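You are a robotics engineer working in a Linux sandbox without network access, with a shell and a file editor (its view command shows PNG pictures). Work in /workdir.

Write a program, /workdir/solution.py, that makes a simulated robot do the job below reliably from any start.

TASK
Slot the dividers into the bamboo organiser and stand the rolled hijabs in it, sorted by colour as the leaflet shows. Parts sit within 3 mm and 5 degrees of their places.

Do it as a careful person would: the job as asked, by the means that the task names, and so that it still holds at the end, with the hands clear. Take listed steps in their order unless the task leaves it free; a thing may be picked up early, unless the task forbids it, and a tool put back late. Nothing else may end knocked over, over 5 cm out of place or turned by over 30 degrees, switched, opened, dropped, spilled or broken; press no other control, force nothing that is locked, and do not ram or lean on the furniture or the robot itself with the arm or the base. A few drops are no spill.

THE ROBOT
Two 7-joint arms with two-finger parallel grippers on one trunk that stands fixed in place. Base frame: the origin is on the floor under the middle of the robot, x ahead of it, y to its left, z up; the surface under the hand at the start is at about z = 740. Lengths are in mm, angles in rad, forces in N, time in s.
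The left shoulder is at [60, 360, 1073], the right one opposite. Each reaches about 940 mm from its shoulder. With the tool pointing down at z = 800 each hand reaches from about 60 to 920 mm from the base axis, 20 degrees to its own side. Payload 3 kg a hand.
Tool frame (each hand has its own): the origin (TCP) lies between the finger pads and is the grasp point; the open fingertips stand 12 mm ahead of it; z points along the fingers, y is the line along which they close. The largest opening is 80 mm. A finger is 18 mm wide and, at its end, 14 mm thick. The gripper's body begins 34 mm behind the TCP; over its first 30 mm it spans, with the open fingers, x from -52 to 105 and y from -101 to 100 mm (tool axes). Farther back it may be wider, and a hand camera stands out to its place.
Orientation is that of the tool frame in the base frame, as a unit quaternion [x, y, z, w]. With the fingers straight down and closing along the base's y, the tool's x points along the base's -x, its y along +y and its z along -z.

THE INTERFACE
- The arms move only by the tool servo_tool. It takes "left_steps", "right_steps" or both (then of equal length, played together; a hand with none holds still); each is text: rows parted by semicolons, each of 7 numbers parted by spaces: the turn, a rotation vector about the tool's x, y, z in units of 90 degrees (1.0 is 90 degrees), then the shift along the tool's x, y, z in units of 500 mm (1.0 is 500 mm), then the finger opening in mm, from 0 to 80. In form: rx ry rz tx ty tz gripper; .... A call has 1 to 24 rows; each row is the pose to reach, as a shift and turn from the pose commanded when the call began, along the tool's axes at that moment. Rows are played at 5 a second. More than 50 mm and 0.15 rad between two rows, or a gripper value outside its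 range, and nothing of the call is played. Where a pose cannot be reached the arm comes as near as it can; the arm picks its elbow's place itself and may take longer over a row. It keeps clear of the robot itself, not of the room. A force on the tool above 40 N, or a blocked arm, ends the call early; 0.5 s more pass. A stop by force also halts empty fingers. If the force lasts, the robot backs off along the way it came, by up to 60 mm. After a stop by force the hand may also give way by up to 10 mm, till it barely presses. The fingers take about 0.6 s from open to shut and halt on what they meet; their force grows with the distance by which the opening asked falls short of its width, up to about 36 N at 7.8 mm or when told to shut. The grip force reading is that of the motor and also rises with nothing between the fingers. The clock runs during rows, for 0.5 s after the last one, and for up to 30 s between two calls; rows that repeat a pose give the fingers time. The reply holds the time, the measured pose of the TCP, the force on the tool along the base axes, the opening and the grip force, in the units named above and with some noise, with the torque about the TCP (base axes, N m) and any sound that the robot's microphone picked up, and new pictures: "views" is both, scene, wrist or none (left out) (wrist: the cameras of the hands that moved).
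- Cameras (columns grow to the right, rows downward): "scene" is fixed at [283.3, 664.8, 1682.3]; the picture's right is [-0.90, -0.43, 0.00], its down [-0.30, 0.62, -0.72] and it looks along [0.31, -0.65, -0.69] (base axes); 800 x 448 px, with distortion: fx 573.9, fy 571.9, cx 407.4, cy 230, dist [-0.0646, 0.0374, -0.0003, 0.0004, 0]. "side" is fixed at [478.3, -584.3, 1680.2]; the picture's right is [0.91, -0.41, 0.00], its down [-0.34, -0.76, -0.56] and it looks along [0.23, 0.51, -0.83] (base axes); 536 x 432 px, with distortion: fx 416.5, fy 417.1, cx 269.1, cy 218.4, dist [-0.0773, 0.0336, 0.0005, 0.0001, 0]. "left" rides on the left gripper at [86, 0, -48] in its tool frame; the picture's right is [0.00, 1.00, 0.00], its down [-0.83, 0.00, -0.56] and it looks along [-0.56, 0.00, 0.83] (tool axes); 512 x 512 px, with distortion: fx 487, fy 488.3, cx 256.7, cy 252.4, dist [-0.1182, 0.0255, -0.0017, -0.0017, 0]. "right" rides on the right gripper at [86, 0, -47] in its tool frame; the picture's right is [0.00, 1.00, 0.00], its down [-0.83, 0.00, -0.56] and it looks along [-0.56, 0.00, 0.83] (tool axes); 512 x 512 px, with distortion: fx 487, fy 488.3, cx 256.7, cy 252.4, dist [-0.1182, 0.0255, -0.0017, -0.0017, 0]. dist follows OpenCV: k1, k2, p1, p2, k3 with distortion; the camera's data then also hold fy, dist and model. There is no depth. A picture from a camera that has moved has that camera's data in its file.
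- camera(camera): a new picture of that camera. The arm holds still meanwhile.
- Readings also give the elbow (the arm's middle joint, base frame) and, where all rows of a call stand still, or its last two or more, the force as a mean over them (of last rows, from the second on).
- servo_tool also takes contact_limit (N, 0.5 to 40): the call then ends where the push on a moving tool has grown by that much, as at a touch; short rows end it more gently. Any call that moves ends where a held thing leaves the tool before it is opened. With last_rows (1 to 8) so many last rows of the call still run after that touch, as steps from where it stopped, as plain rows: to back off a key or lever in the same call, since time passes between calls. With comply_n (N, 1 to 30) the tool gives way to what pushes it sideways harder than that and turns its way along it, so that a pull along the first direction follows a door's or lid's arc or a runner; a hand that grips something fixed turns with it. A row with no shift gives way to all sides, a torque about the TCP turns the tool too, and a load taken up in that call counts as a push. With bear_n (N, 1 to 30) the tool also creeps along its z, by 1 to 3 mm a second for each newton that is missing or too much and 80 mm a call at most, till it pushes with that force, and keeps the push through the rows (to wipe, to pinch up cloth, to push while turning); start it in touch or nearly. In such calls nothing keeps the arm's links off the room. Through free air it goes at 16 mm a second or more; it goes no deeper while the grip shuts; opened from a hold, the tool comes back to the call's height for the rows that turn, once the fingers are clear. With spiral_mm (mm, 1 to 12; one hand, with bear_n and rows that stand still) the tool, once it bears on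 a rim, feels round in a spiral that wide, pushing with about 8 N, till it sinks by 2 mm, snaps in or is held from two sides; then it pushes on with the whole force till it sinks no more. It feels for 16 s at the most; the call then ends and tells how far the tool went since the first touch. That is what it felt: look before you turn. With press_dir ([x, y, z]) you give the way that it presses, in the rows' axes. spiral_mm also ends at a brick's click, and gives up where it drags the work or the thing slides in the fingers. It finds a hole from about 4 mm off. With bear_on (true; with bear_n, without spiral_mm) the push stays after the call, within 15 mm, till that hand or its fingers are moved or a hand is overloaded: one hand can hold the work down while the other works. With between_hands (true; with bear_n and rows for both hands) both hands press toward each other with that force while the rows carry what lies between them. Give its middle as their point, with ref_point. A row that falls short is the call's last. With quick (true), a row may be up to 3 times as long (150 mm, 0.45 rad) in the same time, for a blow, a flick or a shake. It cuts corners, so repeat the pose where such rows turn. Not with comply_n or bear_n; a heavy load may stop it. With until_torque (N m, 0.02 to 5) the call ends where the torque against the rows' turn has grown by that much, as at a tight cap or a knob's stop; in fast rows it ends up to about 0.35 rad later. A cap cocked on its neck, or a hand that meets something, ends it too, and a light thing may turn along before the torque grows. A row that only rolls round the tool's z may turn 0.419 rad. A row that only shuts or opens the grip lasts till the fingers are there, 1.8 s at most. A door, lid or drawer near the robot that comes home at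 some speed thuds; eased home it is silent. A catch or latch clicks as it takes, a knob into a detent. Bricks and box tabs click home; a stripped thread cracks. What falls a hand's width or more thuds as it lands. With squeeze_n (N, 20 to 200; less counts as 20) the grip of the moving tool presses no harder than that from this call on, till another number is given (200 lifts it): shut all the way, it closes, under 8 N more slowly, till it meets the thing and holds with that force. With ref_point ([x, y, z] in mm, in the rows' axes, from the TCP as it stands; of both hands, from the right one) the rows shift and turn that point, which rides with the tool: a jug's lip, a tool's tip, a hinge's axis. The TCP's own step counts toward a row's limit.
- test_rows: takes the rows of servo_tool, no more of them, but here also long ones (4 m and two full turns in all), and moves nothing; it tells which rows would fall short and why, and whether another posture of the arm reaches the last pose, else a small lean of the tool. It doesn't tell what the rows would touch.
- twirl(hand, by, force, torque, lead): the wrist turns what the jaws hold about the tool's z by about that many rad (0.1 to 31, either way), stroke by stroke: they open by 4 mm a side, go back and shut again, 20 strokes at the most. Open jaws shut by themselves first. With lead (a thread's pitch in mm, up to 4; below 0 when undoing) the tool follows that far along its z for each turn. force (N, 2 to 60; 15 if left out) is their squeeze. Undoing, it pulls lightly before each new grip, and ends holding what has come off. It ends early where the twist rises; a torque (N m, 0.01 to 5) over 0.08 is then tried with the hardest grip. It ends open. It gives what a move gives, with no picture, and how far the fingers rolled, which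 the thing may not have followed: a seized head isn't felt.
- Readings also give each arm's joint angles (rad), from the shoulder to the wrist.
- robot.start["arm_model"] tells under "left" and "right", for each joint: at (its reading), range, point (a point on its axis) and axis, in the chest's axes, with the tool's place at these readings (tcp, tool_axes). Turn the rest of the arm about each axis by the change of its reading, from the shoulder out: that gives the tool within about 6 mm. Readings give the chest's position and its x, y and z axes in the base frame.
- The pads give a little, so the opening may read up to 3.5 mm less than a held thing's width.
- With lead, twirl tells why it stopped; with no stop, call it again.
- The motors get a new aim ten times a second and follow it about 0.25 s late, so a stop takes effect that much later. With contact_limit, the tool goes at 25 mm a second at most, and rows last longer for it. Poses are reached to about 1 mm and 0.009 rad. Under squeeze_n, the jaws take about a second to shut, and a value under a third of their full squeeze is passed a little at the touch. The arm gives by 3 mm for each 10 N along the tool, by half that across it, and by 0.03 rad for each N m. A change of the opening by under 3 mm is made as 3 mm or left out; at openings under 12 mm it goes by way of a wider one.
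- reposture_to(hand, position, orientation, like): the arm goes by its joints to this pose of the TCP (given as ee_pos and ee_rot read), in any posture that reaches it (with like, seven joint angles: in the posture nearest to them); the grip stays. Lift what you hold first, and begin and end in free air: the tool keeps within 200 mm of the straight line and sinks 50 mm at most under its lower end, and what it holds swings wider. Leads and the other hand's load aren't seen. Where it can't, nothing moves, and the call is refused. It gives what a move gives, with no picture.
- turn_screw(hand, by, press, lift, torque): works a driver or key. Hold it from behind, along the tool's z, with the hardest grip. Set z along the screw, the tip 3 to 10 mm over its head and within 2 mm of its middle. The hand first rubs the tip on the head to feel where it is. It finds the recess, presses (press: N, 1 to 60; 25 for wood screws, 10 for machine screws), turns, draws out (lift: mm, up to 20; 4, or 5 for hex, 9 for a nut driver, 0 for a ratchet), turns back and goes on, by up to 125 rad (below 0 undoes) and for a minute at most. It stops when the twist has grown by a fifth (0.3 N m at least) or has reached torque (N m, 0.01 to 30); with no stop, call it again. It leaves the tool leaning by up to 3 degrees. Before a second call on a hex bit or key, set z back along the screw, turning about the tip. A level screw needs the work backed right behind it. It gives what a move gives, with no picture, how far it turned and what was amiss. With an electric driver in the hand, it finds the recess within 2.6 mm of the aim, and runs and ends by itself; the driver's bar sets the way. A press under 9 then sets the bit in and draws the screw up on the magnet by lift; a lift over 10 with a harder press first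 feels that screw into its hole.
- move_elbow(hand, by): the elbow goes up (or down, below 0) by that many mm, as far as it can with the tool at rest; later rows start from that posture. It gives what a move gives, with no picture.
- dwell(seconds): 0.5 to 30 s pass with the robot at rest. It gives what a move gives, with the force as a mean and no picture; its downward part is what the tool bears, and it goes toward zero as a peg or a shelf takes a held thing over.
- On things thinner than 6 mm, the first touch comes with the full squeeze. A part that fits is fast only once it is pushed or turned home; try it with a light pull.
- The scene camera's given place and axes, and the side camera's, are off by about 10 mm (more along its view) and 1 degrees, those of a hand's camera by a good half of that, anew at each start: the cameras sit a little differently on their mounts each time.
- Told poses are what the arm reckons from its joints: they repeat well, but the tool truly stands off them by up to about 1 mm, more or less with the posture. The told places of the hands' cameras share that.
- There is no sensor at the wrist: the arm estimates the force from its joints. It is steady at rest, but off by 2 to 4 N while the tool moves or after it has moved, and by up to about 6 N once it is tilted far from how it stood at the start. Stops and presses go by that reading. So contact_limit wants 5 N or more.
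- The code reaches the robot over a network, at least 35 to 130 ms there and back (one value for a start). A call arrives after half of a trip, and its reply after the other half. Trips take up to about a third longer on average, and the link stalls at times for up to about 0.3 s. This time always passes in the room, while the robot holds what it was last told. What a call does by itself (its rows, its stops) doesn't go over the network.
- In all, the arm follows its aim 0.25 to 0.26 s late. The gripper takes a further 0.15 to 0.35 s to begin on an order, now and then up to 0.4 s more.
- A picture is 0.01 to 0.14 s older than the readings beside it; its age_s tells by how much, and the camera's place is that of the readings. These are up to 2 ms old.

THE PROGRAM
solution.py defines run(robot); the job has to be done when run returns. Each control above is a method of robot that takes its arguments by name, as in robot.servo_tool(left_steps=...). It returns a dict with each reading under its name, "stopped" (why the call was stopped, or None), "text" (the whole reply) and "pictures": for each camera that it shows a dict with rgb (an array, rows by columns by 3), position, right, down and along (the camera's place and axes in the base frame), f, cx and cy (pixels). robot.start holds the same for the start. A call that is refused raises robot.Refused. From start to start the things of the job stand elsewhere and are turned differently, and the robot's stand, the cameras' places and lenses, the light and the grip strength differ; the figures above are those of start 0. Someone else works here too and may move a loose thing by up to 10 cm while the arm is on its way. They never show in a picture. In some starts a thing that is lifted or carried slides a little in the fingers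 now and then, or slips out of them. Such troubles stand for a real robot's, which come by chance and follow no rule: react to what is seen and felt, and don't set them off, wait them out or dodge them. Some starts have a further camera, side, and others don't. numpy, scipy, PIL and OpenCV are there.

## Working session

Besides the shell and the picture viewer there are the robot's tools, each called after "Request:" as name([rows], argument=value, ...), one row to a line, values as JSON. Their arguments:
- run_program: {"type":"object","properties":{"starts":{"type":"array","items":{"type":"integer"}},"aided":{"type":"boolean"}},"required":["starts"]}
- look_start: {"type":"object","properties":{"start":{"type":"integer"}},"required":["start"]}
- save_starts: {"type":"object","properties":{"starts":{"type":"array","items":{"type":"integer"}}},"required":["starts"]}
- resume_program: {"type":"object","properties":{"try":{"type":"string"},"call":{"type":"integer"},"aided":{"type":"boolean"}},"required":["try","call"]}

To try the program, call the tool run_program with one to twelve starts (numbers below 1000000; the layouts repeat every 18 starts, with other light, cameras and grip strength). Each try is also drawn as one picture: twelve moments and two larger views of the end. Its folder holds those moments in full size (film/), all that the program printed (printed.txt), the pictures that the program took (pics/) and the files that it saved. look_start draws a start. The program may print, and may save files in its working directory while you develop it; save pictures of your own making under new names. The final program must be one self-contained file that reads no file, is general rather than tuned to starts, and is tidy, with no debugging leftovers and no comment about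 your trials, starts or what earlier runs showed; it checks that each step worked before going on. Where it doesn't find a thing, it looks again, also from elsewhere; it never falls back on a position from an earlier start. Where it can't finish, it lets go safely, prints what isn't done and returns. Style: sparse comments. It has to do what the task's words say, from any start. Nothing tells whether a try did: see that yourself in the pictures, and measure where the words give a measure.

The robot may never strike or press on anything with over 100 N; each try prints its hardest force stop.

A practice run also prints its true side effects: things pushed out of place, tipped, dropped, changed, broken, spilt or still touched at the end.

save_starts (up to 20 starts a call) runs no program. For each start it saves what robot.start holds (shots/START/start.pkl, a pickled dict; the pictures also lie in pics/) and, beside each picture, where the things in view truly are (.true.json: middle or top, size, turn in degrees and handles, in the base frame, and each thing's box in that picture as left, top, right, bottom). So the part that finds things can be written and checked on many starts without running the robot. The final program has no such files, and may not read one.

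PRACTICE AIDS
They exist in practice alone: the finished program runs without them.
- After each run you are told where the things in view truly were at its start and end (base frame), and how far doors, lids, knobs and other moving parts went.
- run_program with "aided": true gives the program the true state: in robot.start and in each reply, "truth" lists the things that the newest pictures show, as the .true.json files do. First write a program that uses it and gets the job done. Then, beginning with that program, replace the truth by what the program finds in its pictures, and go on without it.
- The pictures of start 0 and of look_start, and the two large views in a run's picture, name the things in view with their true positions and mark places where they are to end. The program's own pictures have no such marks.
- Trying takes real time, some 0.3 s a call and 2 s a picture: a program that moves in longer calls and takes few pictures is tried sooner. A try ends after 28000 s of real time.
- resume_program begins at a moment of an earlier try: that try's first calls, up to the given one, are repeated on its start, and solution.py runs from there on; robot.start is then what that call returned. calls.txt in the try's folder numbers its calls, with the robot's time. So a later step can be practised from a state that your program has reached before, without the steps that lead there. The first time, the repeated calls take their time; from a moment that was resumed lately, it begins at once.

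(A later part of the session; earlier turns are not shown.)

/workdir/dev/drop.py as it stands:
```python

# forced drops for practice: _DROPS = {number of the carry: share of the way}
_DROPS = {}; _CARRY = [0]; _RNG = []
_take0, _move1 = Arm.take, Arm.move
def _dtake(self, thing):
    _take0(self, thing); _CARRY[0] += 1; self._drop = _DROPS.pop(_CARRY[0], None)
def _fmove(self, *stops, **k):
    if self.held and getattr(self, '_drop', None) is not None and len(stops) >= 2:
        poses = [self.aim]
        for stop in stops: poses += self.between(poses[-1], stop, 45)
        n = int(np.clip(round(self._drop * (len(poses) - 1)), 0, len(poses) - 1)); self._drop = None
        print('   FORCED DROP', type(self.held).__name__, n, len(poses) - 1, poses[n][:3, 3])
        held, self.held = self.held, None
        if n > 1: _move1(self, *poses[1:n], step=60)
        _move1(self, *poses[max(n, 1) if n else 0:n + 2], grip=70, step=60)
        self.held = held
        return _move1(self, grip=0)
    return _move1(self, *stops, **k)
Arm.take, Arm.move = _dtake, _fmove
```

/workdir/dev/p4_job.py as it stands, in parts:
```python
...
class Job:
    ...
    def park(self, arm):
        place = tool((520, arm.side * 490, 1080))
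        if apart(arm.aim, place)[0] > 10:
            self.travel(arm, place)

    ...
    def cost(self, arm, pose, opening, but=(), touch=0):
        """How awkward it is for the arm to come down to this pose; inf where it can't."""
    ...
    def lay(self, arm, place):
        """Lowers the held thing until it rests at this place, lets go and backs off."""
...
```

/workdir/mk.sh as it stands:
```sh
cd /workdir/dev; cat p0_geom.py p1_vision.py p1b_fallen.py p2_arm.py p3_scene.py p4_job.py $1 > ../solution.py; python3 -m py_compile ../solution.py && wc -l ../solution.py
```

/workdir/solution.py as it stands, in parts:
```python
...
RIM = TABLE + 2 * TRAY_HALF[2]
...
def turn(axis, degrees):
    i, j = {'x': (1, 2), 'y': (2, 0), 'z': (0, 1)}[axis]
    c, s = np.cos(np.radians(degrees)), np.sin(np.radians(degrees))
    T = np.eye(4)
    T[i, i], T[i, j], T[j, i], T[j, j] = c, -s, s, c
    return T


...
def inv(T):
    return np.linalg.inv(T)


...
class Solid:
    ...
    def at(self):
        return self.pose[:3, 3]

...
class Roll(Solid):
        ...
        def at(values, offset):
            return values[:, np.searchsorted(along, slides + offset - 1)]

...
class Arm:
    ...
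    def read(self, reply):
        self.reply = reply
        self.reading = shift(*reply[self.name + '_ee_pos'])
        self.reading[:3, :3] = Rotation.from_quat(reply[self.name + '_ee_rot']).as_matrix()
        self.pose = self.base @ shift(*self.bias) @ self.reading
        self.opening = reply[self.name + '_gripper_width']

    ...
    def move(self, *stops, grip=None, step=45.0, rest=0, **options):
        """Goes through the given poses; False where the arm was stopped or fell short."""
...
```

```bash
            _, arm, hold, lean = self.plan_divider(divider, groove)
        self.overlook_tray(arm)
        if lean is None:
            grasp = divider.pose @ hold
            self.travel(arm, backed(grasp, 30), 70, goal=grasp)
            arm.move(grasp, step=2, contact_limit=7)
            arm.move(grip=0)
            if not 54 < arm.opening < 60:
                self.shun(arm, grasp, 'the grip missed it')
            arm.take(divider)
            arm.in_hand[1, 3] = 0
            way = raised(arm.aim, 30)
        else:
            hover, grasp = leaned(divider, hold, lean, 70)
            self.travel(arm, hover, 80, goal=grasp)
            self.post_spotter(arm, divider, hold, groove)
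            self.pinch(arm, divider, hold, lean, 18)
            way = divider.pose @ shift(z=20) @ hold
        if not divider.racked:
            scene.lost_dividers.pop()
        self.reach(arm, way, step=10)
        return True

    def hand_over(self, arm, groove):
        """Passes a divider that is held by its edges to the other hand, which takes it by its faces."""
        taker, divider = self.other(arm), arm.held
        _, pose, hold = self.plan_handover(arm, groove)
        require(hold is not None, "it can't be handed over")
        self.park(taker)
        self.travel(arm, pose @ inv(arm.in_hand), height=1010)
        divider.pose = arm.pose @ arm.in_hand
        self.travel(taker, leaned(divider, hold, 0, 70)[0], 80, goal=divider.pose @ hold)
        self.pinch(taker, divider, hold, 0, 32)
        arm.release(76)
        self.reach(arm, backed(arm.aim, 70), step=15)
        self.park(arm)

    def spot(self, arm):
        """This hand's own view of its work, and the other's in this hand's reckoning."""
        own, view = arm.look(), self.other(arm).look()
        view.blockers += hand_solids(arm.pose, arm.opening)
        require(self.scene.refine_tray(own) and self.scene.anchor(view), 'the organiser has been moved')
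        return own, view

    def measure_hold(self, arm):
        """Finds how the divider has slid or turned between the fingers."""
        scene, divider = self.scene, arm.held
        view = self.spot(arm)[1]
        others = scene.solids([divider])
        for wide in (3, 1):
            search_edges([view], divider, {0: wide * span(4, 0.5), 2: wide * span(5, 0.5),
                                           4: wide * span(0.07, 0.005)}, others)
        share, _ = fit_edges([view], divider, (5, 0, 5, 0, 0.06, 0), others)
        print('   hold', round(share, 2), _)
        require(share > 0.5, "it isn't seen in the hand")
        arm.in_hand = inv(arm.pose) @ divider.pose

    def insert(self, arm, groove):
        """Slides the held divider down its grooves; it is still held afterwards."""
        scene, divider = self.scene, arm.held
        place = self.plan_seat(arm, divider, inv(arm.in_hand), groove)[1]

        def hand(above, nudge=(0, 0)):
            return raised(scene.tray.pose @ place @ shift(*nudge), above) @ inv(arm.in_hand)

        divider.pose = arm.aim @ arm.in_hand
        start = raised(arm.aim, max(0, RIM + 51 - divider.lowest))
        height = max(start[2, 3], at_height(hand(0), 912)[2, 3])
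        halfway = shift(*(hand(0) - start)[:2, 3] / 2) @ start
        self.reach(arm, start, halfway, at_height(hand(0), height), hand(88), goal=hand(0), rest=1)
        for nudge in ((0, 0), (0, 0), (0, 1.2), (0, -1.2), (1.2, 0), (-1.2, 0)):
            for _ in range(3):
                self.measure_hold(arm)
                off = apart(arm.pose, hand(88))
                print('   off', untwist(inv(raised(scene.tray.pose @ place, 88)) @ divider.pose) * [1, 1, 1, 57, 57, 57])
                if off[0] < 3 and off[1] < 1.5:
                    break
                self.reach(arm, hand(88), rest=1)
            self.reach(arm, hand(64, nudge), step=10, rest=1)
            arm.settle(hand(64, nudge), 0.6)
            entered, before = arm.move(hand(46, nudge), step=2, contact_limit=8), arm.in_hand
            self.measure_hold(arm)
            print('   entry', apart(before, arm.in_hand))
            if entered and apart(before, arm.in_hand)[1] < 1.5:
                arm.move(raised(arm.aim, -45.5), step=4, contact_limit=10)
                if arm.pose[2, 3] < hand(16)[2, 3]:
                    return
            print('  NOTE entry failed', nudge)
            self.reach(arm, at_height(arm.aim, hand(88)[2, 3]), step=10, rest=1)
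        raise Trouble("it didn't go into its grooves")

    def slot(self, is_long, groove):
        scene = self.scene
        if not self.holder() and scene.lost_dividers:
            divider, seated = self.find_lost_divider(is_long, groove)
            if seated:
                return scene.fit(divider, groove)
            scene.spare.append(divider)
            require(self.lift_divider(divider, groove) or not scene.over_tray(divider), "the hand can't get at it")
        elif self.holder() and slant(inv(self.holder().in_hand)) < 50:
            self.post_spotter(self.holder(), self.holder().held, inv(self.holder().in_hand), groove)
        if not self.holder():
            require(self.lift_divider(self.find_divider(is_long), groove), "the hand can't get at it")
        arm = self.holder()
        divider = arm.held
        if slant(inv(arm.in_hand)) > 50:
            self.hand_over(arm, groove)
            arm = self.holder()
            self.post_spotter(arm, divider, inv(arm.in_hand), groove)
        self.insert(arm, groove)
        arm.release(18)
        scene.lose(divider)
        self.reach(arm, raised(arm.aim, 110), rest=1)
        require(scene.seated(self.spot(arm), is_long, groove), "it isn't right down in its grooves")
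        scene.fit(divider, groove)

    # rolls

    def plan_stand(self, arm, roll, hold, place):
        """The cost of the best turn for standing a held roll down, with the fingers on a diagonal, and that turn."""
        diagonal = 45 - heading(hold @ FLIP)
        return min((self.cost(arm, place @ turn('z', diagonal + yaw) @ hold, 60, [roll]), diagonal + yaw)
                   for yaw in range(0, 360, 90))

    def plan_roll(self, roll, place):
        """The best (cost, arm, hold) for taking a standing roll to this place, or to any."""
        best = NO_PLAN[:3]
        for arm, pitch in itertools.product(self.arms, (0, 6, 12, 18)):
            hold = tool((0, 0, ROLL_HALF[2] - 17), 0, pitch)
            base = pitch / 4 - arm.side * roll.at[1] / 300
            if base > best[0]:
                continue
            cost, yaw = min((self.cost(arm, roll.pose @ turn('z', yaw) @ hold, 66, [roll]), yaw)
                            for yaw in range(0, 360, 15))
            total = base + cost + (0 if place is None else self.plan_stand(arm, roll, hold, place)[0])
            if total < best[0]:
                best = (total, arm, turn('z', yaw) @ hold)
        return best

    def plan_aside(self, arm, roll, hold, away_from=None):
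        """The best (cost, pose) on the table for a held roll: standing, or else lying ready to be stood up."""
        stands = slant(hold) < 50
        rest = shift(z=ROLL_HALF[2]) if stands else shift(z=ROLL_HALF[0]) @ turn('y', 90)
        spin = turn('z', -np.degrees(np.arctan2(hold[1, 2], hold[0, 2])))
        spots = [spot for spot in self.scene.free_spots(roll.at, 62 if slant(hold) < 20 else 80)
                 if away_from is None or away_from.distance(spot) > 150]
        best = NO_PLAN[:2]
        for (rank, spot), yaw in itertools.product(enumerate(spots[:150:5]), range(0, 360, 30)):
            place, total = shift(*spot) @ turn('z', yaw) @ rest, rank / 5
            if total < best[0]:
                total += self.cost(arm, place @ spin @ hold, 66, [roll])
            if total < best[0] and not stands:
                total += min(self.cost(a, place @ tool((0, 0, 29), 0, 45) @ turn('z', 180), 66, [roll]) for a in self.arms)
            if total < best[0]:
                best = (total, place @ spin)
        return best

    def grip_roll(self, arm, roll, hold):
        grasp = roll.pose @ hold
        self.reach(arm, grasp, step=5, contact_limit=8)
        arm.move(grip=0)
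        if not 43 < arm.opening < 51:
            self.scene.lose(roll)
            self.shun(arm, grasp, 'the grip missed it')
        arm.take(roll)
        arm.in_hand[1, 3] = 0
        return arm

    def lift_fallen_roll(self, roll):
        plans, palm = [], hand_points(66)[1]
        for angle, along, spin, facing in itertools.product(range(0, 136, 15), (29, 15, 0, -15, -29),
                                                            range(-180, 180, 20), (0, 180)):
            hold = turn('z', spin) @ tool((0, 0, along), 0, angle) @ turn('z', facing)
            grasp = roll.pose @ hold
            if slant(grasp) < 50 and roll.distance(carry(grasp, palm)).min() > 2:
                base = slant(grasp) / 25 + 4 * abs(grasp[2, 1]) + (angle / 25 if angle < 50 else 6 + abs(along) / 30)
                plans += [(base + self.cost(arm, grasp, 66), arm, hold) for arm in self.arms]
        plans = sorted((plan for plan in plans if plan[0] < np.inf), key=lambda plan: plan[0])
        plans = [(cost + self.plan_aside(arm, roll, hold)[0], arm, hold) for cost, arm, hold in plans[:10]]
        cost, arm, hold = min(plans + [NO_PLAN[:3]], key=lambda plan: plan[0])
        require(cost < np.inf, "the hand can't get at it")
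        print('   fallen', roll.colour, roll.at, round(slant(roll.pose @ FLIP)), arm.name, round(cost, 1), round(slant(hold)), round(slant(roll.pose @ hold)))
        self.park(self.other(arm))
        self.travel(arm, backed(roll.pose @ hold, 55), 66, goal=roll.pose @ hold)
        self.grip_roll(arm, roll, hold)
        self.reach(arm, raised(arm.aim, 40), step=10)
        return arm

    def fetch_roll(self, colour, place=None):
        scene = self.scene
        roll = self.find_roll(colour)
        _, arm, hold = self.plan_roll(roll, None if place is None else scene.tray.pose @ place)
        if arm is None and place is not None:
            self.clear_away(colour)
            raise Trouble("one hand can't take it all the way")
        require(arm, "the hand can't get at it")
        self.park(self.other(arm))
        self.travel(arm, raised(roll.pose @ hold, 75), 66)
        expected = roll.at
        scene.note_rolls(arm.look())
        if roll.seen_in < scene.pictures:
            scene.forget(roll)
        require(scene.roll(colour) is roll and np.linalg.norm(roll.at - expected) < 8, 'it has been moved')
        self.reach(arm, raised(roll.pose @ hold, 36))
        return self.grip_roll(arm, roll, hold)

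    def put_aside(self, arm, away_from=None):
        place = self.plan_aside(arm, arm.held, inv(arm.in_hand), away_from)[1]
        require(place is not None, 'there is no room to put it down')
        self.lay(arm, place)

    def clear_away(self, colour, away_from=None):
        self.put_aside(self.fetch_roll(colour), away_from)
        self.find_roll(colour)

    def set_down(self, arm, cell):
        scene, roll = self.scene, arm.held
        place = cell @ turn('z', self.plan_stand(arm, roll, inv(arm.in_hand), scene.tray.pose @ cell)[1])

        def hand(above):
            return raised(scene.tray.pose @ place, above) @ inv(arm.in_hand)

        self.travel(arm, at_height(hand(0), 932), height=932)
        self.reach(arm, hand(88), rest=1)
        require(scene.refine_tray(arm.look()), 'the organiser has been moved')
        self.reach(arm, hand(68), step=10)
        if arm.move(hand(3), step=4, contact_limit=10, rest=1):
            arm.settle(hand(3))
            arm.move(hand(0.3), contact_limit=10)
        require(arm.pose[2, 3] < hand(25)[2, 3], "it didn't go into its cell")
        arm.release(60)
        roll.pose = shift(*(scene.tray.pose @ place)[:3, 3])
        self.reach(arm, raised(arm.aim, 60))

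    def misplacement(self, roll, colour):
        return np.linalg.norm(roll.at - (self.scene.tray.pose @ CELLS[colour])[:3, 3])

    def stand(self, colour):
        scene = self.scene
        for roll in scene.rolls:
            if roll.colour not in (colour, None) and self.misplacement(roll, colour) < 30:
                self.clear_away(roll.colour)
        arm = self.fetch_roll(colour, CELLS[colour])
        self.set_down(arm, CELLS[colour])
        scene.note_rolls(self.overlook_tray(arm))
        roll = scene.roll(colour)
        require(roll and roll.seen_in == scene.pictures, "it isn't seen standing in its cell")
        print('   placed', colour, self.misplacement(roll, colour))
        require(self.misplacement(roll, colour) < 1.7, "it doesn't stand in the middle of its cell")

    def check_rolls(self):
        self.scene.note_rolls(self.overlook_tray(self.nearer(self.scene.tray.at)))
        for colour in CELLS:
            roll = self.find_roll(colour)
            print('   check', colour, self.misplacement(roll, colour))
            if self.misplacement(roll, colour) > 2.4:
                self.stand(colour)

    # the whole

    def withdraw(self):
        for arm in sorted(self.arms, key=lambda a: a.held is not None):
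            low = arm.aim[2, 3] < TRAVEL - 25
            if not arm.held and (low or self.holder()):
                arm.move(grip=arm.opening + 12)
                arm.move(backed(arm.aim, 45), step=15)
            if arm.aim[2, 3] < TRAVEL - 25:
                arm.move(at_height(arm.aim, TRAVEL), step=20)

    def recover(self):
        """After a step has failed: hands up, the tray found afresh, and every roll standing."""
        self.withdraw()
        if self.scene.leaflet:
            arm = self.holder()
            self.overlook_tray(self.other(arm) if arm else self.nearer(self.scene.tray.at))
            if arm and isinstance(arm.held, Roll):
                self.put_aside(arm)
            for colour in list(self.scene.strays):
                self.find_roll(colour)

    def insist(self, step, *arguments):
        """Tries a step till it works; gives the last trouble if it never does."""
        for attempt in range(ATTEMPTS):
            try:
                if attempt:
                    self.recover()
                step(*arguments)
                return None
            except (Trouble, self.robot.Refused) as error:
                trouble = error
                print('  NOTE', step.__name__, arguments[:1], trouble)
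                if isinstance(trouble, Dropped):
                    self.scene.lose(trouble.thing)
        return trouble

    def retire(self):
        """Puts down whatever is still held, and takes the hands away."""
        self.withdraw()
        arm = self.holder()
        if arm and isinstance(arm.held, Roll):
            self.put_aside(arm)
        elif arm:
            spot = shift(*self.scene.free_spots(arm.held.at, 140)[0]) @ shift(z=LONG_HALF[2])
            places = [arm.came_from] + [spot @ turn('z', yaw) for yaw in range(0, 360, 45)]
            self.lay(arm, min(places, key=lambda place: (place is not arm.came_from or place[2, 3] > RIM + 60) * 20
                              + self.cost(arm, place @ inv(arm.in_hand), arm.opening + 16, [arm.held], 12)))
        for arm in self.arms:
            self.park(arm)

    def do(self):
        steps = [('looking over the table', self.survey)]
        steps += [('slotting divider %d' % (n + 1), self.slot, *groove) for n, groove in enumerate(GROOVES)]
        steps += [('standing the %s hijab' % colour, self.stand, colour) for colour in CELLS]
        steps += [('checking the hijabs', self.check_rolls)]
        for done, (_, step, *arguments) in enumerate(steps):
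            trouble = self.insist(step, *arguments)
            if trouble:
                print('Not done: %s (%s).' % (', '.join(left[0] for left in steps[done:]), trouble))
                break
        trouble = self.insist(self.retire)
        if trouble:
            print('Not done: taking the hands away (%s).' % trouble)


def run(robot):
    Job(robot).do()
E
python3 - <<'E'
s=open('/workdir/dev/p3_scene.py').read()
s=s.replace('''    def note_rolls(self, view):''','''    def fit(self, divider, groove):
        """Notes that the divider last lost has turned up in this groove."""
        self.lost_dividers.pop()
        self.tray.dividers.append((groove, divider.half))

    def over_tray(self, divider):
        return any(self.tray.covers(p, -WALL) for p in carry(divider.pose, divider.half * list(
            itertools.product(np.linspace(-1, 1, 9), [0], (-1, 1)))))

    def note_rolls(self, view):''')
open('/workdir/dev/p3_scene.py','w').write(s)
E
sh mk.sh dbg.py
```

```text
1908 ../solution.py
```

```bash
cd /workdir && python3 - <<'E'
def sub(path, pairs):
    s=open(path).read()
    for a,b in pairs:
        assert s.count(a)==1,(path,a,s.count(a))
        s=s.replace(a,b)
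    open(path,'w').write(s)
s=open('/workdir/dev/p4_job.py').read()
old=s[s.index("            places = [arm.came_from] + [spot"):s.index("        for arm in self.arms:\n            self.park(arm)\n\n    def do")]
sub('/workdir/dev/p4_job.py',[(old,'''            places = [arm.came_from] + [spot @ turn('z', yaw) for yaw in range(0, 360, 45)]
            self.lay(arm, max(places, key=lambda place: place[2, 3] < RIM + 60 and self.cost(
                arm, place @ inv(arm.in_hand), arm.opening + 16, [arm.held], 13) < np.inf))
'''),
('''                arm.move(grip=arm.opening + 12)
''','''                if arm.grip < arm.opening - 1:
                    arm.move(grip=arm.opening + 12)
''')])
E
cat > dev/exR.py <<'E'
_set_down = Job.set_down; _TODO = {'green', 'blue', 'yellow', 'red', 'white', 'tan', 'black'}
def _xset(self, arm, cell):
    if not _RNG: _RNG.append(np.random.default_rng(int(abs(self.scene.tray.at[0]) * 100)))
    if arm.held.colour in _TODO:
        _TODO.discard(arm.held.colour); arm._drop = _RNG[0].uniform(0.5, 0.9)
    return _set_down(self, arm, cell)
Job.set_down = _xset
E
cat > dev/exD.py <<'E'
_insert = Job.insert; _SEEN = set()
def _xinsert(self, arm, groove):
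    if not _RNG: _RNG.append(np.random.default_rng(int(abs(self.scene.tray.at[0]) * 100)))
    n = len(self.scene.tray.dividers)
    if n not in _SEEN:
        _SEEN.add(n); arm._drop = _RNG[0].choice([0, 0.1, _RNG[0].uniform(0.1, 1), _RNG[0].uniform(0.1, 1)])
    return _insert(self, arm, groove)
Job.insert = _xinsert
Job.stand = Job.check_rolls = lambda *a: None
E
sh mk.sh "dbg.py drop.py exR.py"; python3 -m pyflakes solution.py 2>/dev/null | head
```

```text
1935 ../solution.py
```

Request:
run_program(starts=[12,3,11], aided=true)

```text
start 12: the program ran to its end; ended at 1385 s after 749 calls; force stops 0; side effects: none; picture: runs/019_start12/film.png
truly, at the start (base frame, mm): bamboo organiser middle [581.0, -16.0, 772.0], turned -88.0 degrees; long divider middle [746.0, 176.0, 775.0], turned -94.0 degrees; long divider middle [781.0, 173.0, 775.0], turned -94.0 degrees; short divider middle [742.0, -160.0, 775.0], turned -90.0 degrees; short divider middle [777.0, -160.0, 775.0], turned -90.0 degrees; short divider middle [812.0, -160.0, 775.0], turned -90.0 degrees; rolled hijab middle [607.0, -210.0, 786.0], turned 19.0 degrees; rolled hijab middle [379.0, 210.0, 786.0], turned 142.0 degrees; rolled hijab middle [580.0, -337.0, 786.0], turned -174.0 degrees; rolled hijab middle [498.0, 192.0, 786.0], turned -29.0 degrees; rolled hijab middle [680.0, 246.0, 786.0], turned 88.0 degrees; rolled hijab middle [400.0, -151.0, 786.0], turned -121.0 degrees; rolled hijab middle [674.0, 348.0, 786.0], turned -25.0 degrees; rolled hijab middle [765.0, -316.0, 786.0], turned 82.0 degrees; rolled hijab middle [506.0, -212.0, 786.0], turned -23.0 degrees; rolled hijab middle [432.0, 297.0, 786.0], turned 91.0 degrees
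truly, at the end (base frame, mm): bamboo organiser middle [581.0, -16.0, 772.0], turned -88.0 degrees; long divider middle [615.0, -15.0, 774.0], turned -88.0 degrees; long divider middle [550.0, -17.0, 774.0], turned -88.0 degrees; short divider middle [580.0, 49.0, 774.0], turned -178.0 degrees; short divider middle [582.0, -16.0, 774.0], turned -178.0 degrees; short divider middle [585.0, -80.0, 774.0], turned -178.0 degrees; rolled hijab middle [644.0, 83.0, 791.0], turned 36.0 degrees; rolled hijab middle [645.0, 18.0, 791.0], turned 85.0 degrees; rolled hijab middle [649.0, -46.0, 791.0], turned -143.0 degrees; rolled hijab middle [651.0, -110.0, 791.0], turned -42.0 degrees; rolled hijab middle [582.0, 80.0, 791.0], turned 80.0 degrees; rolled hijab middle [579.0, 13.0, 796.0], turned -80.0 degrees; rolled hijab middle [583.0, -48.0, 791.0], turned 27.0 degrees; rolled hijab middle [586.0, -113.0, 791.0], turned 130.0 degrees; rolled hijab middle [515.0, 77.0, 791.0], turned -32.0 degrees; rolled hijab middle [517.0, 13.0, 791.0], turned -10.0 degrees
  NOTE _dstand ('black',) the hand can't get at it
  NOTE _dstand ('black',) the hand can't get at it
  NOTE _dstand ('black',) the hand can't get at it
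Not done: standing the black hijab, checking the hijabs (the hand can't get at it).
END 1162.5 1385.1

start 3: the program ran to its end; ended at 876 s after 466 calls; force stops 0; side effects: none; picture: runs/019_start3/film.png
truly, at the start (base frame, mm): bamboo organiser middle [632.0, 27.0, 772.0], turned -87.0 degrees; long divider middle [822.0, 209.0, 775.0], turned -88.0 degrees; long divider middle [857.0, 210.0, 775.0], turned -88.0 degrees; short divider middle [792.0, -110.0, 775.0], turned -90.0 degrees; short divider middle [827.0, -110.0, 775.0], turned -90.0 degrees; short divider middle [862.0, -110.0, 775.0], turned -90.0 degrees; rolled hijab middle [596.0, -154.0, 786.0], turned 0.0 degrees; rolled hijab middle [455.0, 148.0, 786.0], turned 15.0 degrees; rolled hijab middle [602.0, -274.0, 786.0], turned -117.0 degrees; rolled hijab middle [677.0, 312.0, 786.0], turned 171.0 degrees; rolled hijab middle [743.0, 218.0, 786.0], turned 54.0 degrees; rolled hijab middle [383.0, -266.0, 786.0], turned 154.0 degrees; rolled hijab middle [760.0, 347.0, 786.0], turned 48.0 degrees; rolled hijab middle [815.0, -277.0, 786.0], turned -159.0 degrees; rolled hijab middle [431.0, -152.0, 786.0], turned -41.0 degrees; rolled hijab middle [522.0, 325.0, 786.0], turned 130.0 degrees
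truly, at the end (base frame, mm): bamboo organiser middle [632.0, 27.0, 772.0], turned -87.0 degrees; long divider middle [665.0, 28.0, 774.0], turned -87.0 degrees; long divider middle [601.0, 25.0, 774.0], turned -87.0 degrees; short divider middle [630.0, 91.0, 774.0], turned -177.0 degrees; short divider middle [633.0, 27.0, 774.0], turned -177.0 degrees; short divider middle [637.0, -38.0, 774.0], turned 3.0 degrees; rolled hijab middle [693.0, 125.0, 791.0], turned 34.0 degrees; rolled hijab middle [695.0, 62.0, 791.0], turned 22.0 degrees; rolled hijab middle [698.0, -2.0, 791.0], turned -64.0 degrees; rolled hijab middle [702.0, -67.0, 791.0], turned 145.0 degrees; rolled hijab middle [692.0, 231.0, 764.0], turned 3.0 degrees; rolled hijab middle [383.0, -266.0, 786.0], turned 154.0 degrees; rolled hijab middle [760.0, 347.0, 786.0], turned 48.0 degrees; rolled hijab middle [815.0, -277.0, 786.0], turned -159.0 degrees; rolled hijab middle [431.0, -152.0, 786.0], turned -41.0 degrees; rolled hijab middle [522.0, 325.0, 786.0], turned 130.0 degrees
  NOTE _dstand ('yellow',) the hand can't get at it
  NOTE _dstand ('yellow',) the hand can't get at it
  NOTE _dstand ('yellow',) the hand can't get at it
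Not done: standing the yellow hijab, standing the orange hijab, standing the red hijab, standing the pink hijab, standing the white hijab, standing the tan hijab, standing the brown hijab, standing the black hijab, checking the hijabs (the handEND 875.8 508.0

start 11: the program ran to its end; ended at 905 s after 481 calls; force stops 0; side effects: none; picture: runs/019_start11/film.png
truly, at the start (base frame, mm): bamboo organiser middle [586.0, -70.0, 772.0], turned -90.0 degrees; long divider middle [779.0, 47.0, 775.0], turned -92.0 degrees; long divider middle [814.0, 46.0, 775.0], turned -92.0 degrees; short divider middle [742.0, -210.0, 775.0], turned -90.0 degrees; short divider middle [777.0, -210.0, 775.0], turned -90.0 degrees; short divider middle [812.0, -210.0, 775.0], turned -90.0 degrees; rolled hijab middle [602.0, -283.0, 786.0], turned 175.0 degrees; rolled hijab middle [432.0, 3.0, 786.0], turned -124.0 degrees; rolled hijab middle [640.0, -402.0, 786.0], turned 177.0 degrees; rolled hijab middle [549.0, 237.0, 786.0], turned 62.0 degrees; rolled hijab middle [711.0, 132.0, 786.0], turned 23.0 degrees; rolled hijab middle [453.0, -360.0, 786.0], turned -127.0 degrees; rolled hijab middle [708.0, 240.0, 786.0], turned -100.0 degrees; rolled hijab middle [775.0, -349.0, 786.0], turned -1.0 degrees; rolled hijab middle [417.0, -186.0, 786.0], turned -32.0 degrees; rolled hijab middle [414.0, 113.0, 786.0], turned -86.0 degrees
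truly, at the end (base frame, mm): bamboo organiser middle [586.0, -70.0, 772.0], turned -90.0 degrees; long divider middle [619.0, -70.0, 774.0], turned -90.0 degrees; long divider middle [555.0, -70.0, 774.0], turned -90.0 degrees; short divider middle [587.0, -6.0, 774.0], turned -180.0 degrees; short divider middle [587.0, -70.0, 774.0], turned 180.0 degrees; short divider middle [587.0, -134.0, 774.0], turned 180.0 degrees; rolled hijab middle [652.0, 26.0, 791.0], turned 4.0 degrees; rolled hijab middle [652.0, -39.0, 791.0], turned -138.0 degrees; rolled hijab middle [651.0, -103.0, 791.0], turned 68.0 degrees; rolled hijab middle [650.0, -167.0, 791.0], turned 48.0 degrees; rolled hijab middle [680.0, 114.0, 764.0], turned 170.0 degrees; rolled hijab middle [453.0, -360.0, 786.0], turned -127.0 degrees; rolled hijab middle [708.0, 240.0, 786.0], turned -100.0 degrees; rolled hijab middle [775.0, -349.0, 786.0], turned -1.0 degrees; rolled hijab middle [417.0, -186.0, 786.0], turned -32.0 degrees; rolled hijab middle [414.0, 113.0, 786.0], turned -86.0 degrees
  NOTE _dstand ('yellow',) the hand can't get at it
  NOTE _dstand ('yellow',) the hand can't get at it
  NOTE _dstand ('yellow',) the hand can't get at it
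Not done: standing the yellow hijab, standing the orange hijab, standing the red hijab, standing the pink hijab, standing the white hijab, standing the tan hijab, standing the brown hijab, standing the black hijab, checking the hijabs (the handEND 905.1 875.5
```

```bash
cd /workdir; ls; ls runs | tail -8; for s in 3 11 12; do echo == $s; grep -v '^call' runs/019_start$s/dbg.txt | cut -c1-200 | tail -45; done
```

```text
__pycache__
dev
dev_bak1
lay.py
mk.sh
pics
runs
shots
solution.py
start0
017_start8
018_start1
018_start12
018_start5
018_start9
019_start11
019_start12
019_start3
== 3
  #115 look left call 377 view [ 0.3  0.6 -0.2  1.2  0.1  1.2 -2.5]
  NOTE _dstand ('yellow',) the hand can't get at it
  #116 look left call 380 view [ 0.7  0.8 -0.5  1.   0.5  1.8  0.3]
  #117 look left call 383 view [ 0.8  0.2 -0.4  1.8  0.1  1.1  1.4]
  #118 look left call 385 view [ 0.4  0.6 -0.3  1.2  0.2  1.8  0.1]
  #119 look left call 387 view [ 0.5 -0.2 -0.3  2.4 -0.1  0.9 -0. ]
  #120 look left call 389 view [ 0.4  0.3 -0.4  1.8  0.1  1.1 -1.5]
  #121 look left call 391 view [ 0.2  0.6 -0.2  1.3  0.   1.2 -2.5]
  NOTE _dstand ('yellow',) the hand can't get at it
  #122 look left call 394 view [ 0.7  0.8 -0.4  1.   0.4  1.8  0.4]
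  #123 look left call 397 view [ 1.1  0.3 -0.7  1.8  0.2  1.1  1.3]
  #124 look left call 399 view [ 0.4  0.8 -0.5  0.9  0.5  2.   0.3]
  #125 look left call 402 view [ 0.8 -0.2 -0.6  2.4 -0.1  0.9  0. ]
  #126 look left call 405 view [ 0.1  0.2 -0.2  1.8  0.   1.1 -1.5]
  #127 look left call 407 view [ 0.1  0.5  0.   1.3 -0.1  1.2 -2.5]
  NOTE _dstand ('yellow',) the hand can't get at it
  #128 look left call 410 view [ 0.6  0.7 -0.2  1.   0.3  1.8  0.4]
  #129 look left call 412 view [ 0.8  0.2 -0.4  1.8  0.1  1.1  1.4]
  #130 look left call 414 view [ 0.3  0.8 -0.3  0.9  0.4  2.   0.3]
  #131 look left call 416 view [ 0.5 -0.2 -0.3  2.4 -0.1  0.9 -0. ]
  #132 look left call 418 view [ 0.4  0.3 -0.5  1.8  0.1  1.1 -1.6]
  #133 look left call 420 view [ 0.3  0.6 -0.2  1.3  0.1  1.2 -2.6]
  NOTE _dstand ('yellow',) the hand can't get at it
  #134 look left call 423 view [ 0.7  0.8 -0.5  1.   0.5  1.9  0.3]
  #135 look left call 426 view [ 0.9  0.3 -0.6  1.8  0.2  1.1  1.3]
  #136 look left call 428 view [ 0.3  0.8 -0.4  0.9  0.4  2.   0.3]
  #137 look left call 430 view [ 0.6 -0.2 -0.4  2.4 -0.1  0.9 -0. ]
  #138 look left call 432 view [ 0.5  0.3 -0.6  1.8  0.2  1.1 -1.6]
  #139 look left call 434 view [ 0.4  0.6 -0.4  1.3  0.1  1.2 -2.6]
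  NOTE _dstand ('yellow',) the hand can't get at it
  #140 look left call 437 view [ 0.8  0.8 -0.6  1.   0.5  1.9  0.3]
  #141 look left call 440 view [ 1.2  0.3 -0.8  1.8  0.3  1.1  1.3]
  #142 look left call 442 view [ 0.4  0.8 -0.6  0.9  0.5  2.   0.3]
  #143 look left call 445 view [ 0.9 -0.2 -0.7  2.4 -0.2  0.9  0.1]
  #144 look left call 448 view [ 0.5  0.3 -0.5  1.8  0.2  1.1 -1.6]
  #145 look left call 450 view [ 0.3  0.6 -0.3  1.3  0.1  1.2 -2.6]
  NOTE _dstand ('yellow',) the hand can't get at it
  #146 look left call 453 view [ 0.7  0.8 -0.5  1.   0.5  1.8  0.3]
  #147 look left call 456 view [ 0.9  0.3 -0.6  1.8  0.2  1.1  1.3]
  #148 look left call 458 view [ 0.3  0.8 -0.4  0.9  0.4  2.   0.3]
  #149 look left call 460 view [ 0.7 -0.2 -0.5  2.4 -0.1  0.9 -0. ]
  #150 look left call 462 view [ 0.5  0.3 -0.5  1.8  0.2  1.1 -1.6]
  #151 look left call 464 view [ 0.4  0.6 -0.3  1.3  0.1  1.2 -2.6]
  NOTE _dstand ('yellow',) the hand can't get at it
Not done: standing the yellow hijab, standing the orange hijab, standing the red hijab, standing the pink hijab, standing the white hijab, standing the tan hijab, standing the brown hijab, standing th
== 11
  #122 look left call 387 view [ 0.   0.5  0.4  1.4 -0.3  1.2 -2.1]
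  NOTE _dstand ('yellow',) the hand can't get at it
  #123 look right call 390 view [0.3 0.5 0.2 1.5 0.1 1.6 0.5]
  #124 look left call 393 view [ 0.1  0.4  0.5  1.6 -0.2  1.2  1.8]
  #125 look left call 396 view [ 0.1  0.7  0.5  1.  -0.1  1.8  0.5]
  #126 look left call 398 view [-0.1 -0.1  0.5  2.3  0.1  0.9  0.1]
  #127 look left call 400 view [-0.2  0.3  0.4  1.8 -0.1  1.1 -1.2]
  #128 look left call 402 view [-0.1  0.7  0.5  1.2 -0.4  1.3 -2.2]
  NOTE _dstand ('yellow',) the hand can't get at it
  #129 look right call 405 view [0.3 0.5 0.2 1.4 0.1 1.6 0.5]
  #130 look left call 409 view [ 0.2  0.4  0.4  1.6 -0.2  1.2  1.7]
  #131 look left call 411 view [ 0.   0.7  0.5  1.1 -0.1  1.8  0.5]
  #132 look left call 413 view [-0.2 -0.1  0.6  2.3  0.1  0.9  0.1]
  #133 look left call 415 view [-0.3  0.3  0.5  1.8 -0.1  1.1 -1.2]
  #134 look left call 417 view [-0.1  0.7  0.6  1.2 -0.4  1.3 -2.1]
  NOTE _dstand ('yellow',) the hand can't get at it
  #135 look right call 420 view [0.2 0.5 0.2 1.5 0.1 1.6 0.5]
  #136 look left call 424 view [ 0.1  0.4  0.6  1.6 -0.2  1.2  1.8]
  #137 look left call 427 view [ 0.1  0.7  0.4  1.1 -0.1  1.8  0.5]
  #138 look left call 429 view [-0.1 -0.1  0.5  2.3  0.   0.9  0.1]
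  #139 look left call 431 view [-0.2  0.3  0.4  1.8 -0.1  1.1 -1.2]
  #140 look left call 433 view [-0.1  0.6  0.5  1.2 -0.4  1.3 -2.2]
  NOTE _dstand ('yellow',) the hand can't get at it
  #141 look right call 436 view [0.2 0.5 0.2 1.5 0.1 1.6 0.5]
  #142 look left call 439 view [ 0.1  0.4  0.6  1.6 -0.3  1.2  1.8]
  #143 look left call 442 view [-0.   0.7  0.6  1.  -0.2  1.8  0.5]
  #144 look left call 445 view [-0.3 -0.1  0.7  2.3  0.1  0.9  0.1]
  #145 look left call 448 view [-0.4  0.3  0.6  1.8 -0.2  1.1 -1.2]
  #146 look left call 451 view [ 0.2  0.6  0.2  1.2 -0.2  1.2 -2.3]
  NOTE _dstand ('yellow',) the hand can't get at it
  #147 look right call 454 view [0.2 0.5 0.2 1.5 0.1 1.6 0.5]
  #148 look left call 457 view [ 0.3  0.4  0.3  1.6 -0.1  1.2  1.7]
  #149 look left call 459 view [ 0.1  0.7  0.4  1.1 -0.1  1.8  0.4]
  #150 look left call 461 view [ 0.  -0.1  0.4  2.3  0.   0.9  0.1]
  #151 look left call 463 view [-0.1  0.3  0.3  1.8 -0.1  1.1 -1.2]
  #152 look left call 465 view [-0.   0.6  0.4  1.2 -0.3  1.3 -2.2]
  NOTE _dstand ('yellow',) the hand can't get at it
  #153 look right call 468 view [0.2 0.5 0.2 1.5 0.1 1.6 0.5]
  #154 look left call 471 view [ 0.1  0.4  0.5  1.6 -0.2  1.2  1.8]
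  #155 look left call 474 view [ 0.1  0.7  0.5  1.1 -0.1  1.8  0.5]
  #156 look left call 476 view [-0.1 -0.1  0.5  2.3  0.1  0.9  0.1]
  #157 look left call 478 view [-0.2  0.3  0.4  1.8 -0.1  1.1 -1.2]
  #158 look left call 480 view [-0.1  0.7  0.5  1.2 -0.4  1.3 -2.2]
  NOTE _dstand ('yellow',) the hand can't get at it
Not done: standing the yellow hijab, standing the orange hijab, standing the red hijab, standing the pink hijab, standing the white hijab, standing the tan hijab, standing the brown hijab, standing th
== 12
  #180 look right call 657 view [ 0.5  0.2 -0.   1.8 -0.1  1.1 -2.1]
  NOTE _dstand ('black',) the hand can't get at it
  #181 look right call 660 view [ 0.7  0.6 -0.3  1.3  0.3  1.7  0.4]
  #182 look right call 662 view [ 1.  -0.1 -0.3  2.2 -0.   1.   1.8]
  #183 look right call 664 view [ 0.8  0.2 -0.4  1.7  0.3  1.7  0.3]
  #184 look right call 666 view [ 0.9 -0.6 -0.3  2.7 -0.2  0.9  0.5]
  #185 look right call 669 view [ 1.  -0.3 -0.7  2.4 -0.2  1.  -1. ]
  #186 look right call 672 view [ 1.1  0.1 -0.8  2.  -0.   1.  -2.3]
  NOTE _dstand ('black',) the hand can't get at it
  #187 look right call 676 view [ 0.8  0.6 -0.5  1.3  0.4  1.7  0.4]
  #188 look right call 678 view [ 1.2 -0.1 -0.5  2.2 -0.   1.   1.8]
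  #189 look right call 681 view [ 1.   0.3 -0.7  1.7  0.3  1.7  0.3]
  #190 look right call 683 view [ 1.  -0.6 -0.4  2.7 -0.4  0.9  0.6]
  #191 look right call 686 view [ 0.7 -0.3 -0.4  2.4 -0.1  1.  -1.1]
  #192 look right call 688 view [ 0.7  0.1 -0.4  2.  -0.1  1.  -2.2]
  NOTE _dstand ('black',) the hand can't get at it
  #193 look right call 691 view [ 0.8  0.6 -0.4  1.3  0.4  1.7  0.4]
  #194 look right call 693 view [ 1.2 -0.1 -0.4  2.2 -0.   1.   1.8]
  #195 look right call 696 view [ 1.   0.3 -0.7  1.7  0.3  1.7  0.3]
  #196 look right call 698 view [ 1.  -0.6 -0.5  2.7 -0.4  0.9  0.6]
  #197 look right call 701 view [ 0.8 -0.3 -0.5  2.4 -0.2  1.  -1.1]
  #198 look right call 703 view [ 0.9  0.1 -0.5  2.  -0.   1.  -2.3]
  NOTE _dstand ('black',) the hand can't get at it
  #199 look right call 707 view [ 0.8  0.6 -0.4  1.3  0.4  1.7  0.4]
  #200 look right call 709 view [ 1.2 -0.1 -0.4  2.2 -0.   1.   1.8]
  #201 look right call 712 view [ 1.   0.3 -0.7  1.7  0.3  1.7  0.3]
  #202 look right call 714 view [ 1.  -0.6 -0.4  2.7 -0.3  0.9  0.6]
  #203 look right call 717 view [ 0.4 -0.3 -0.1  2.4 -0.   1.  -1.2]
  #204 look right call 719 view [ 0.5  0.1 -0.1  2.  -0.1  1.  -2.2]
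  NOTE _dstand ('black',) the hand can't get at it
  #205 look right call 722 view [ 0.6  0.5 -0.2  1.3  0.3  1.7  0.4]
  #206 look right call 724 view [ 0.9 -0.1 -0.1  2.2 -0.   1.   1.8]
  #207 look right call 726 view [ 0.7  0.2 -0.4  1.7  0.2  1.7  0.3]
  #208 look right call 728 view [ 0.8 -0.6 -0.2  2.7 -0.2  0.9  0.4]
  #209 look right call 731 view [ 0.7 -0.3 -0.4  2.4 -0.1  1.  -1.1]
  #210 look right call 733 view [ 0.7  0.1 -0.4  2.  -0.   1.  -2.3]
  NOTE _dstand ('black',) the hand can't get at it
  #211 look right call 736 view [ 0.9  0.6 -0.5  1.3  0.4  1.7  0.4]
  #212 look right call 738 view [ 1.3 -0.1 -0.5  2.2 -0.   1.   1.8]
  #213 look right call 741 view [ 1.1  0.3 -0.8  1.7  0.3  1.7  0.3]
  #214 look right call 743 view [ 1.1 -0.7 -0.5  2.7 -0.4  1.   0.6]
  #215 look right call 746 view [ 0.6 -0.3 -0.4  2.4 -0.1  1.  -1.1]
  #216 look right call 748 view [ 0.7  0.1 -0.4  2.  -0.1  1.  -2.3]
  NOTE _dstand ('black',) the hand can't get at it
Not done: standing the black hijab, checking the hijabs (the hand can't get at it).
```

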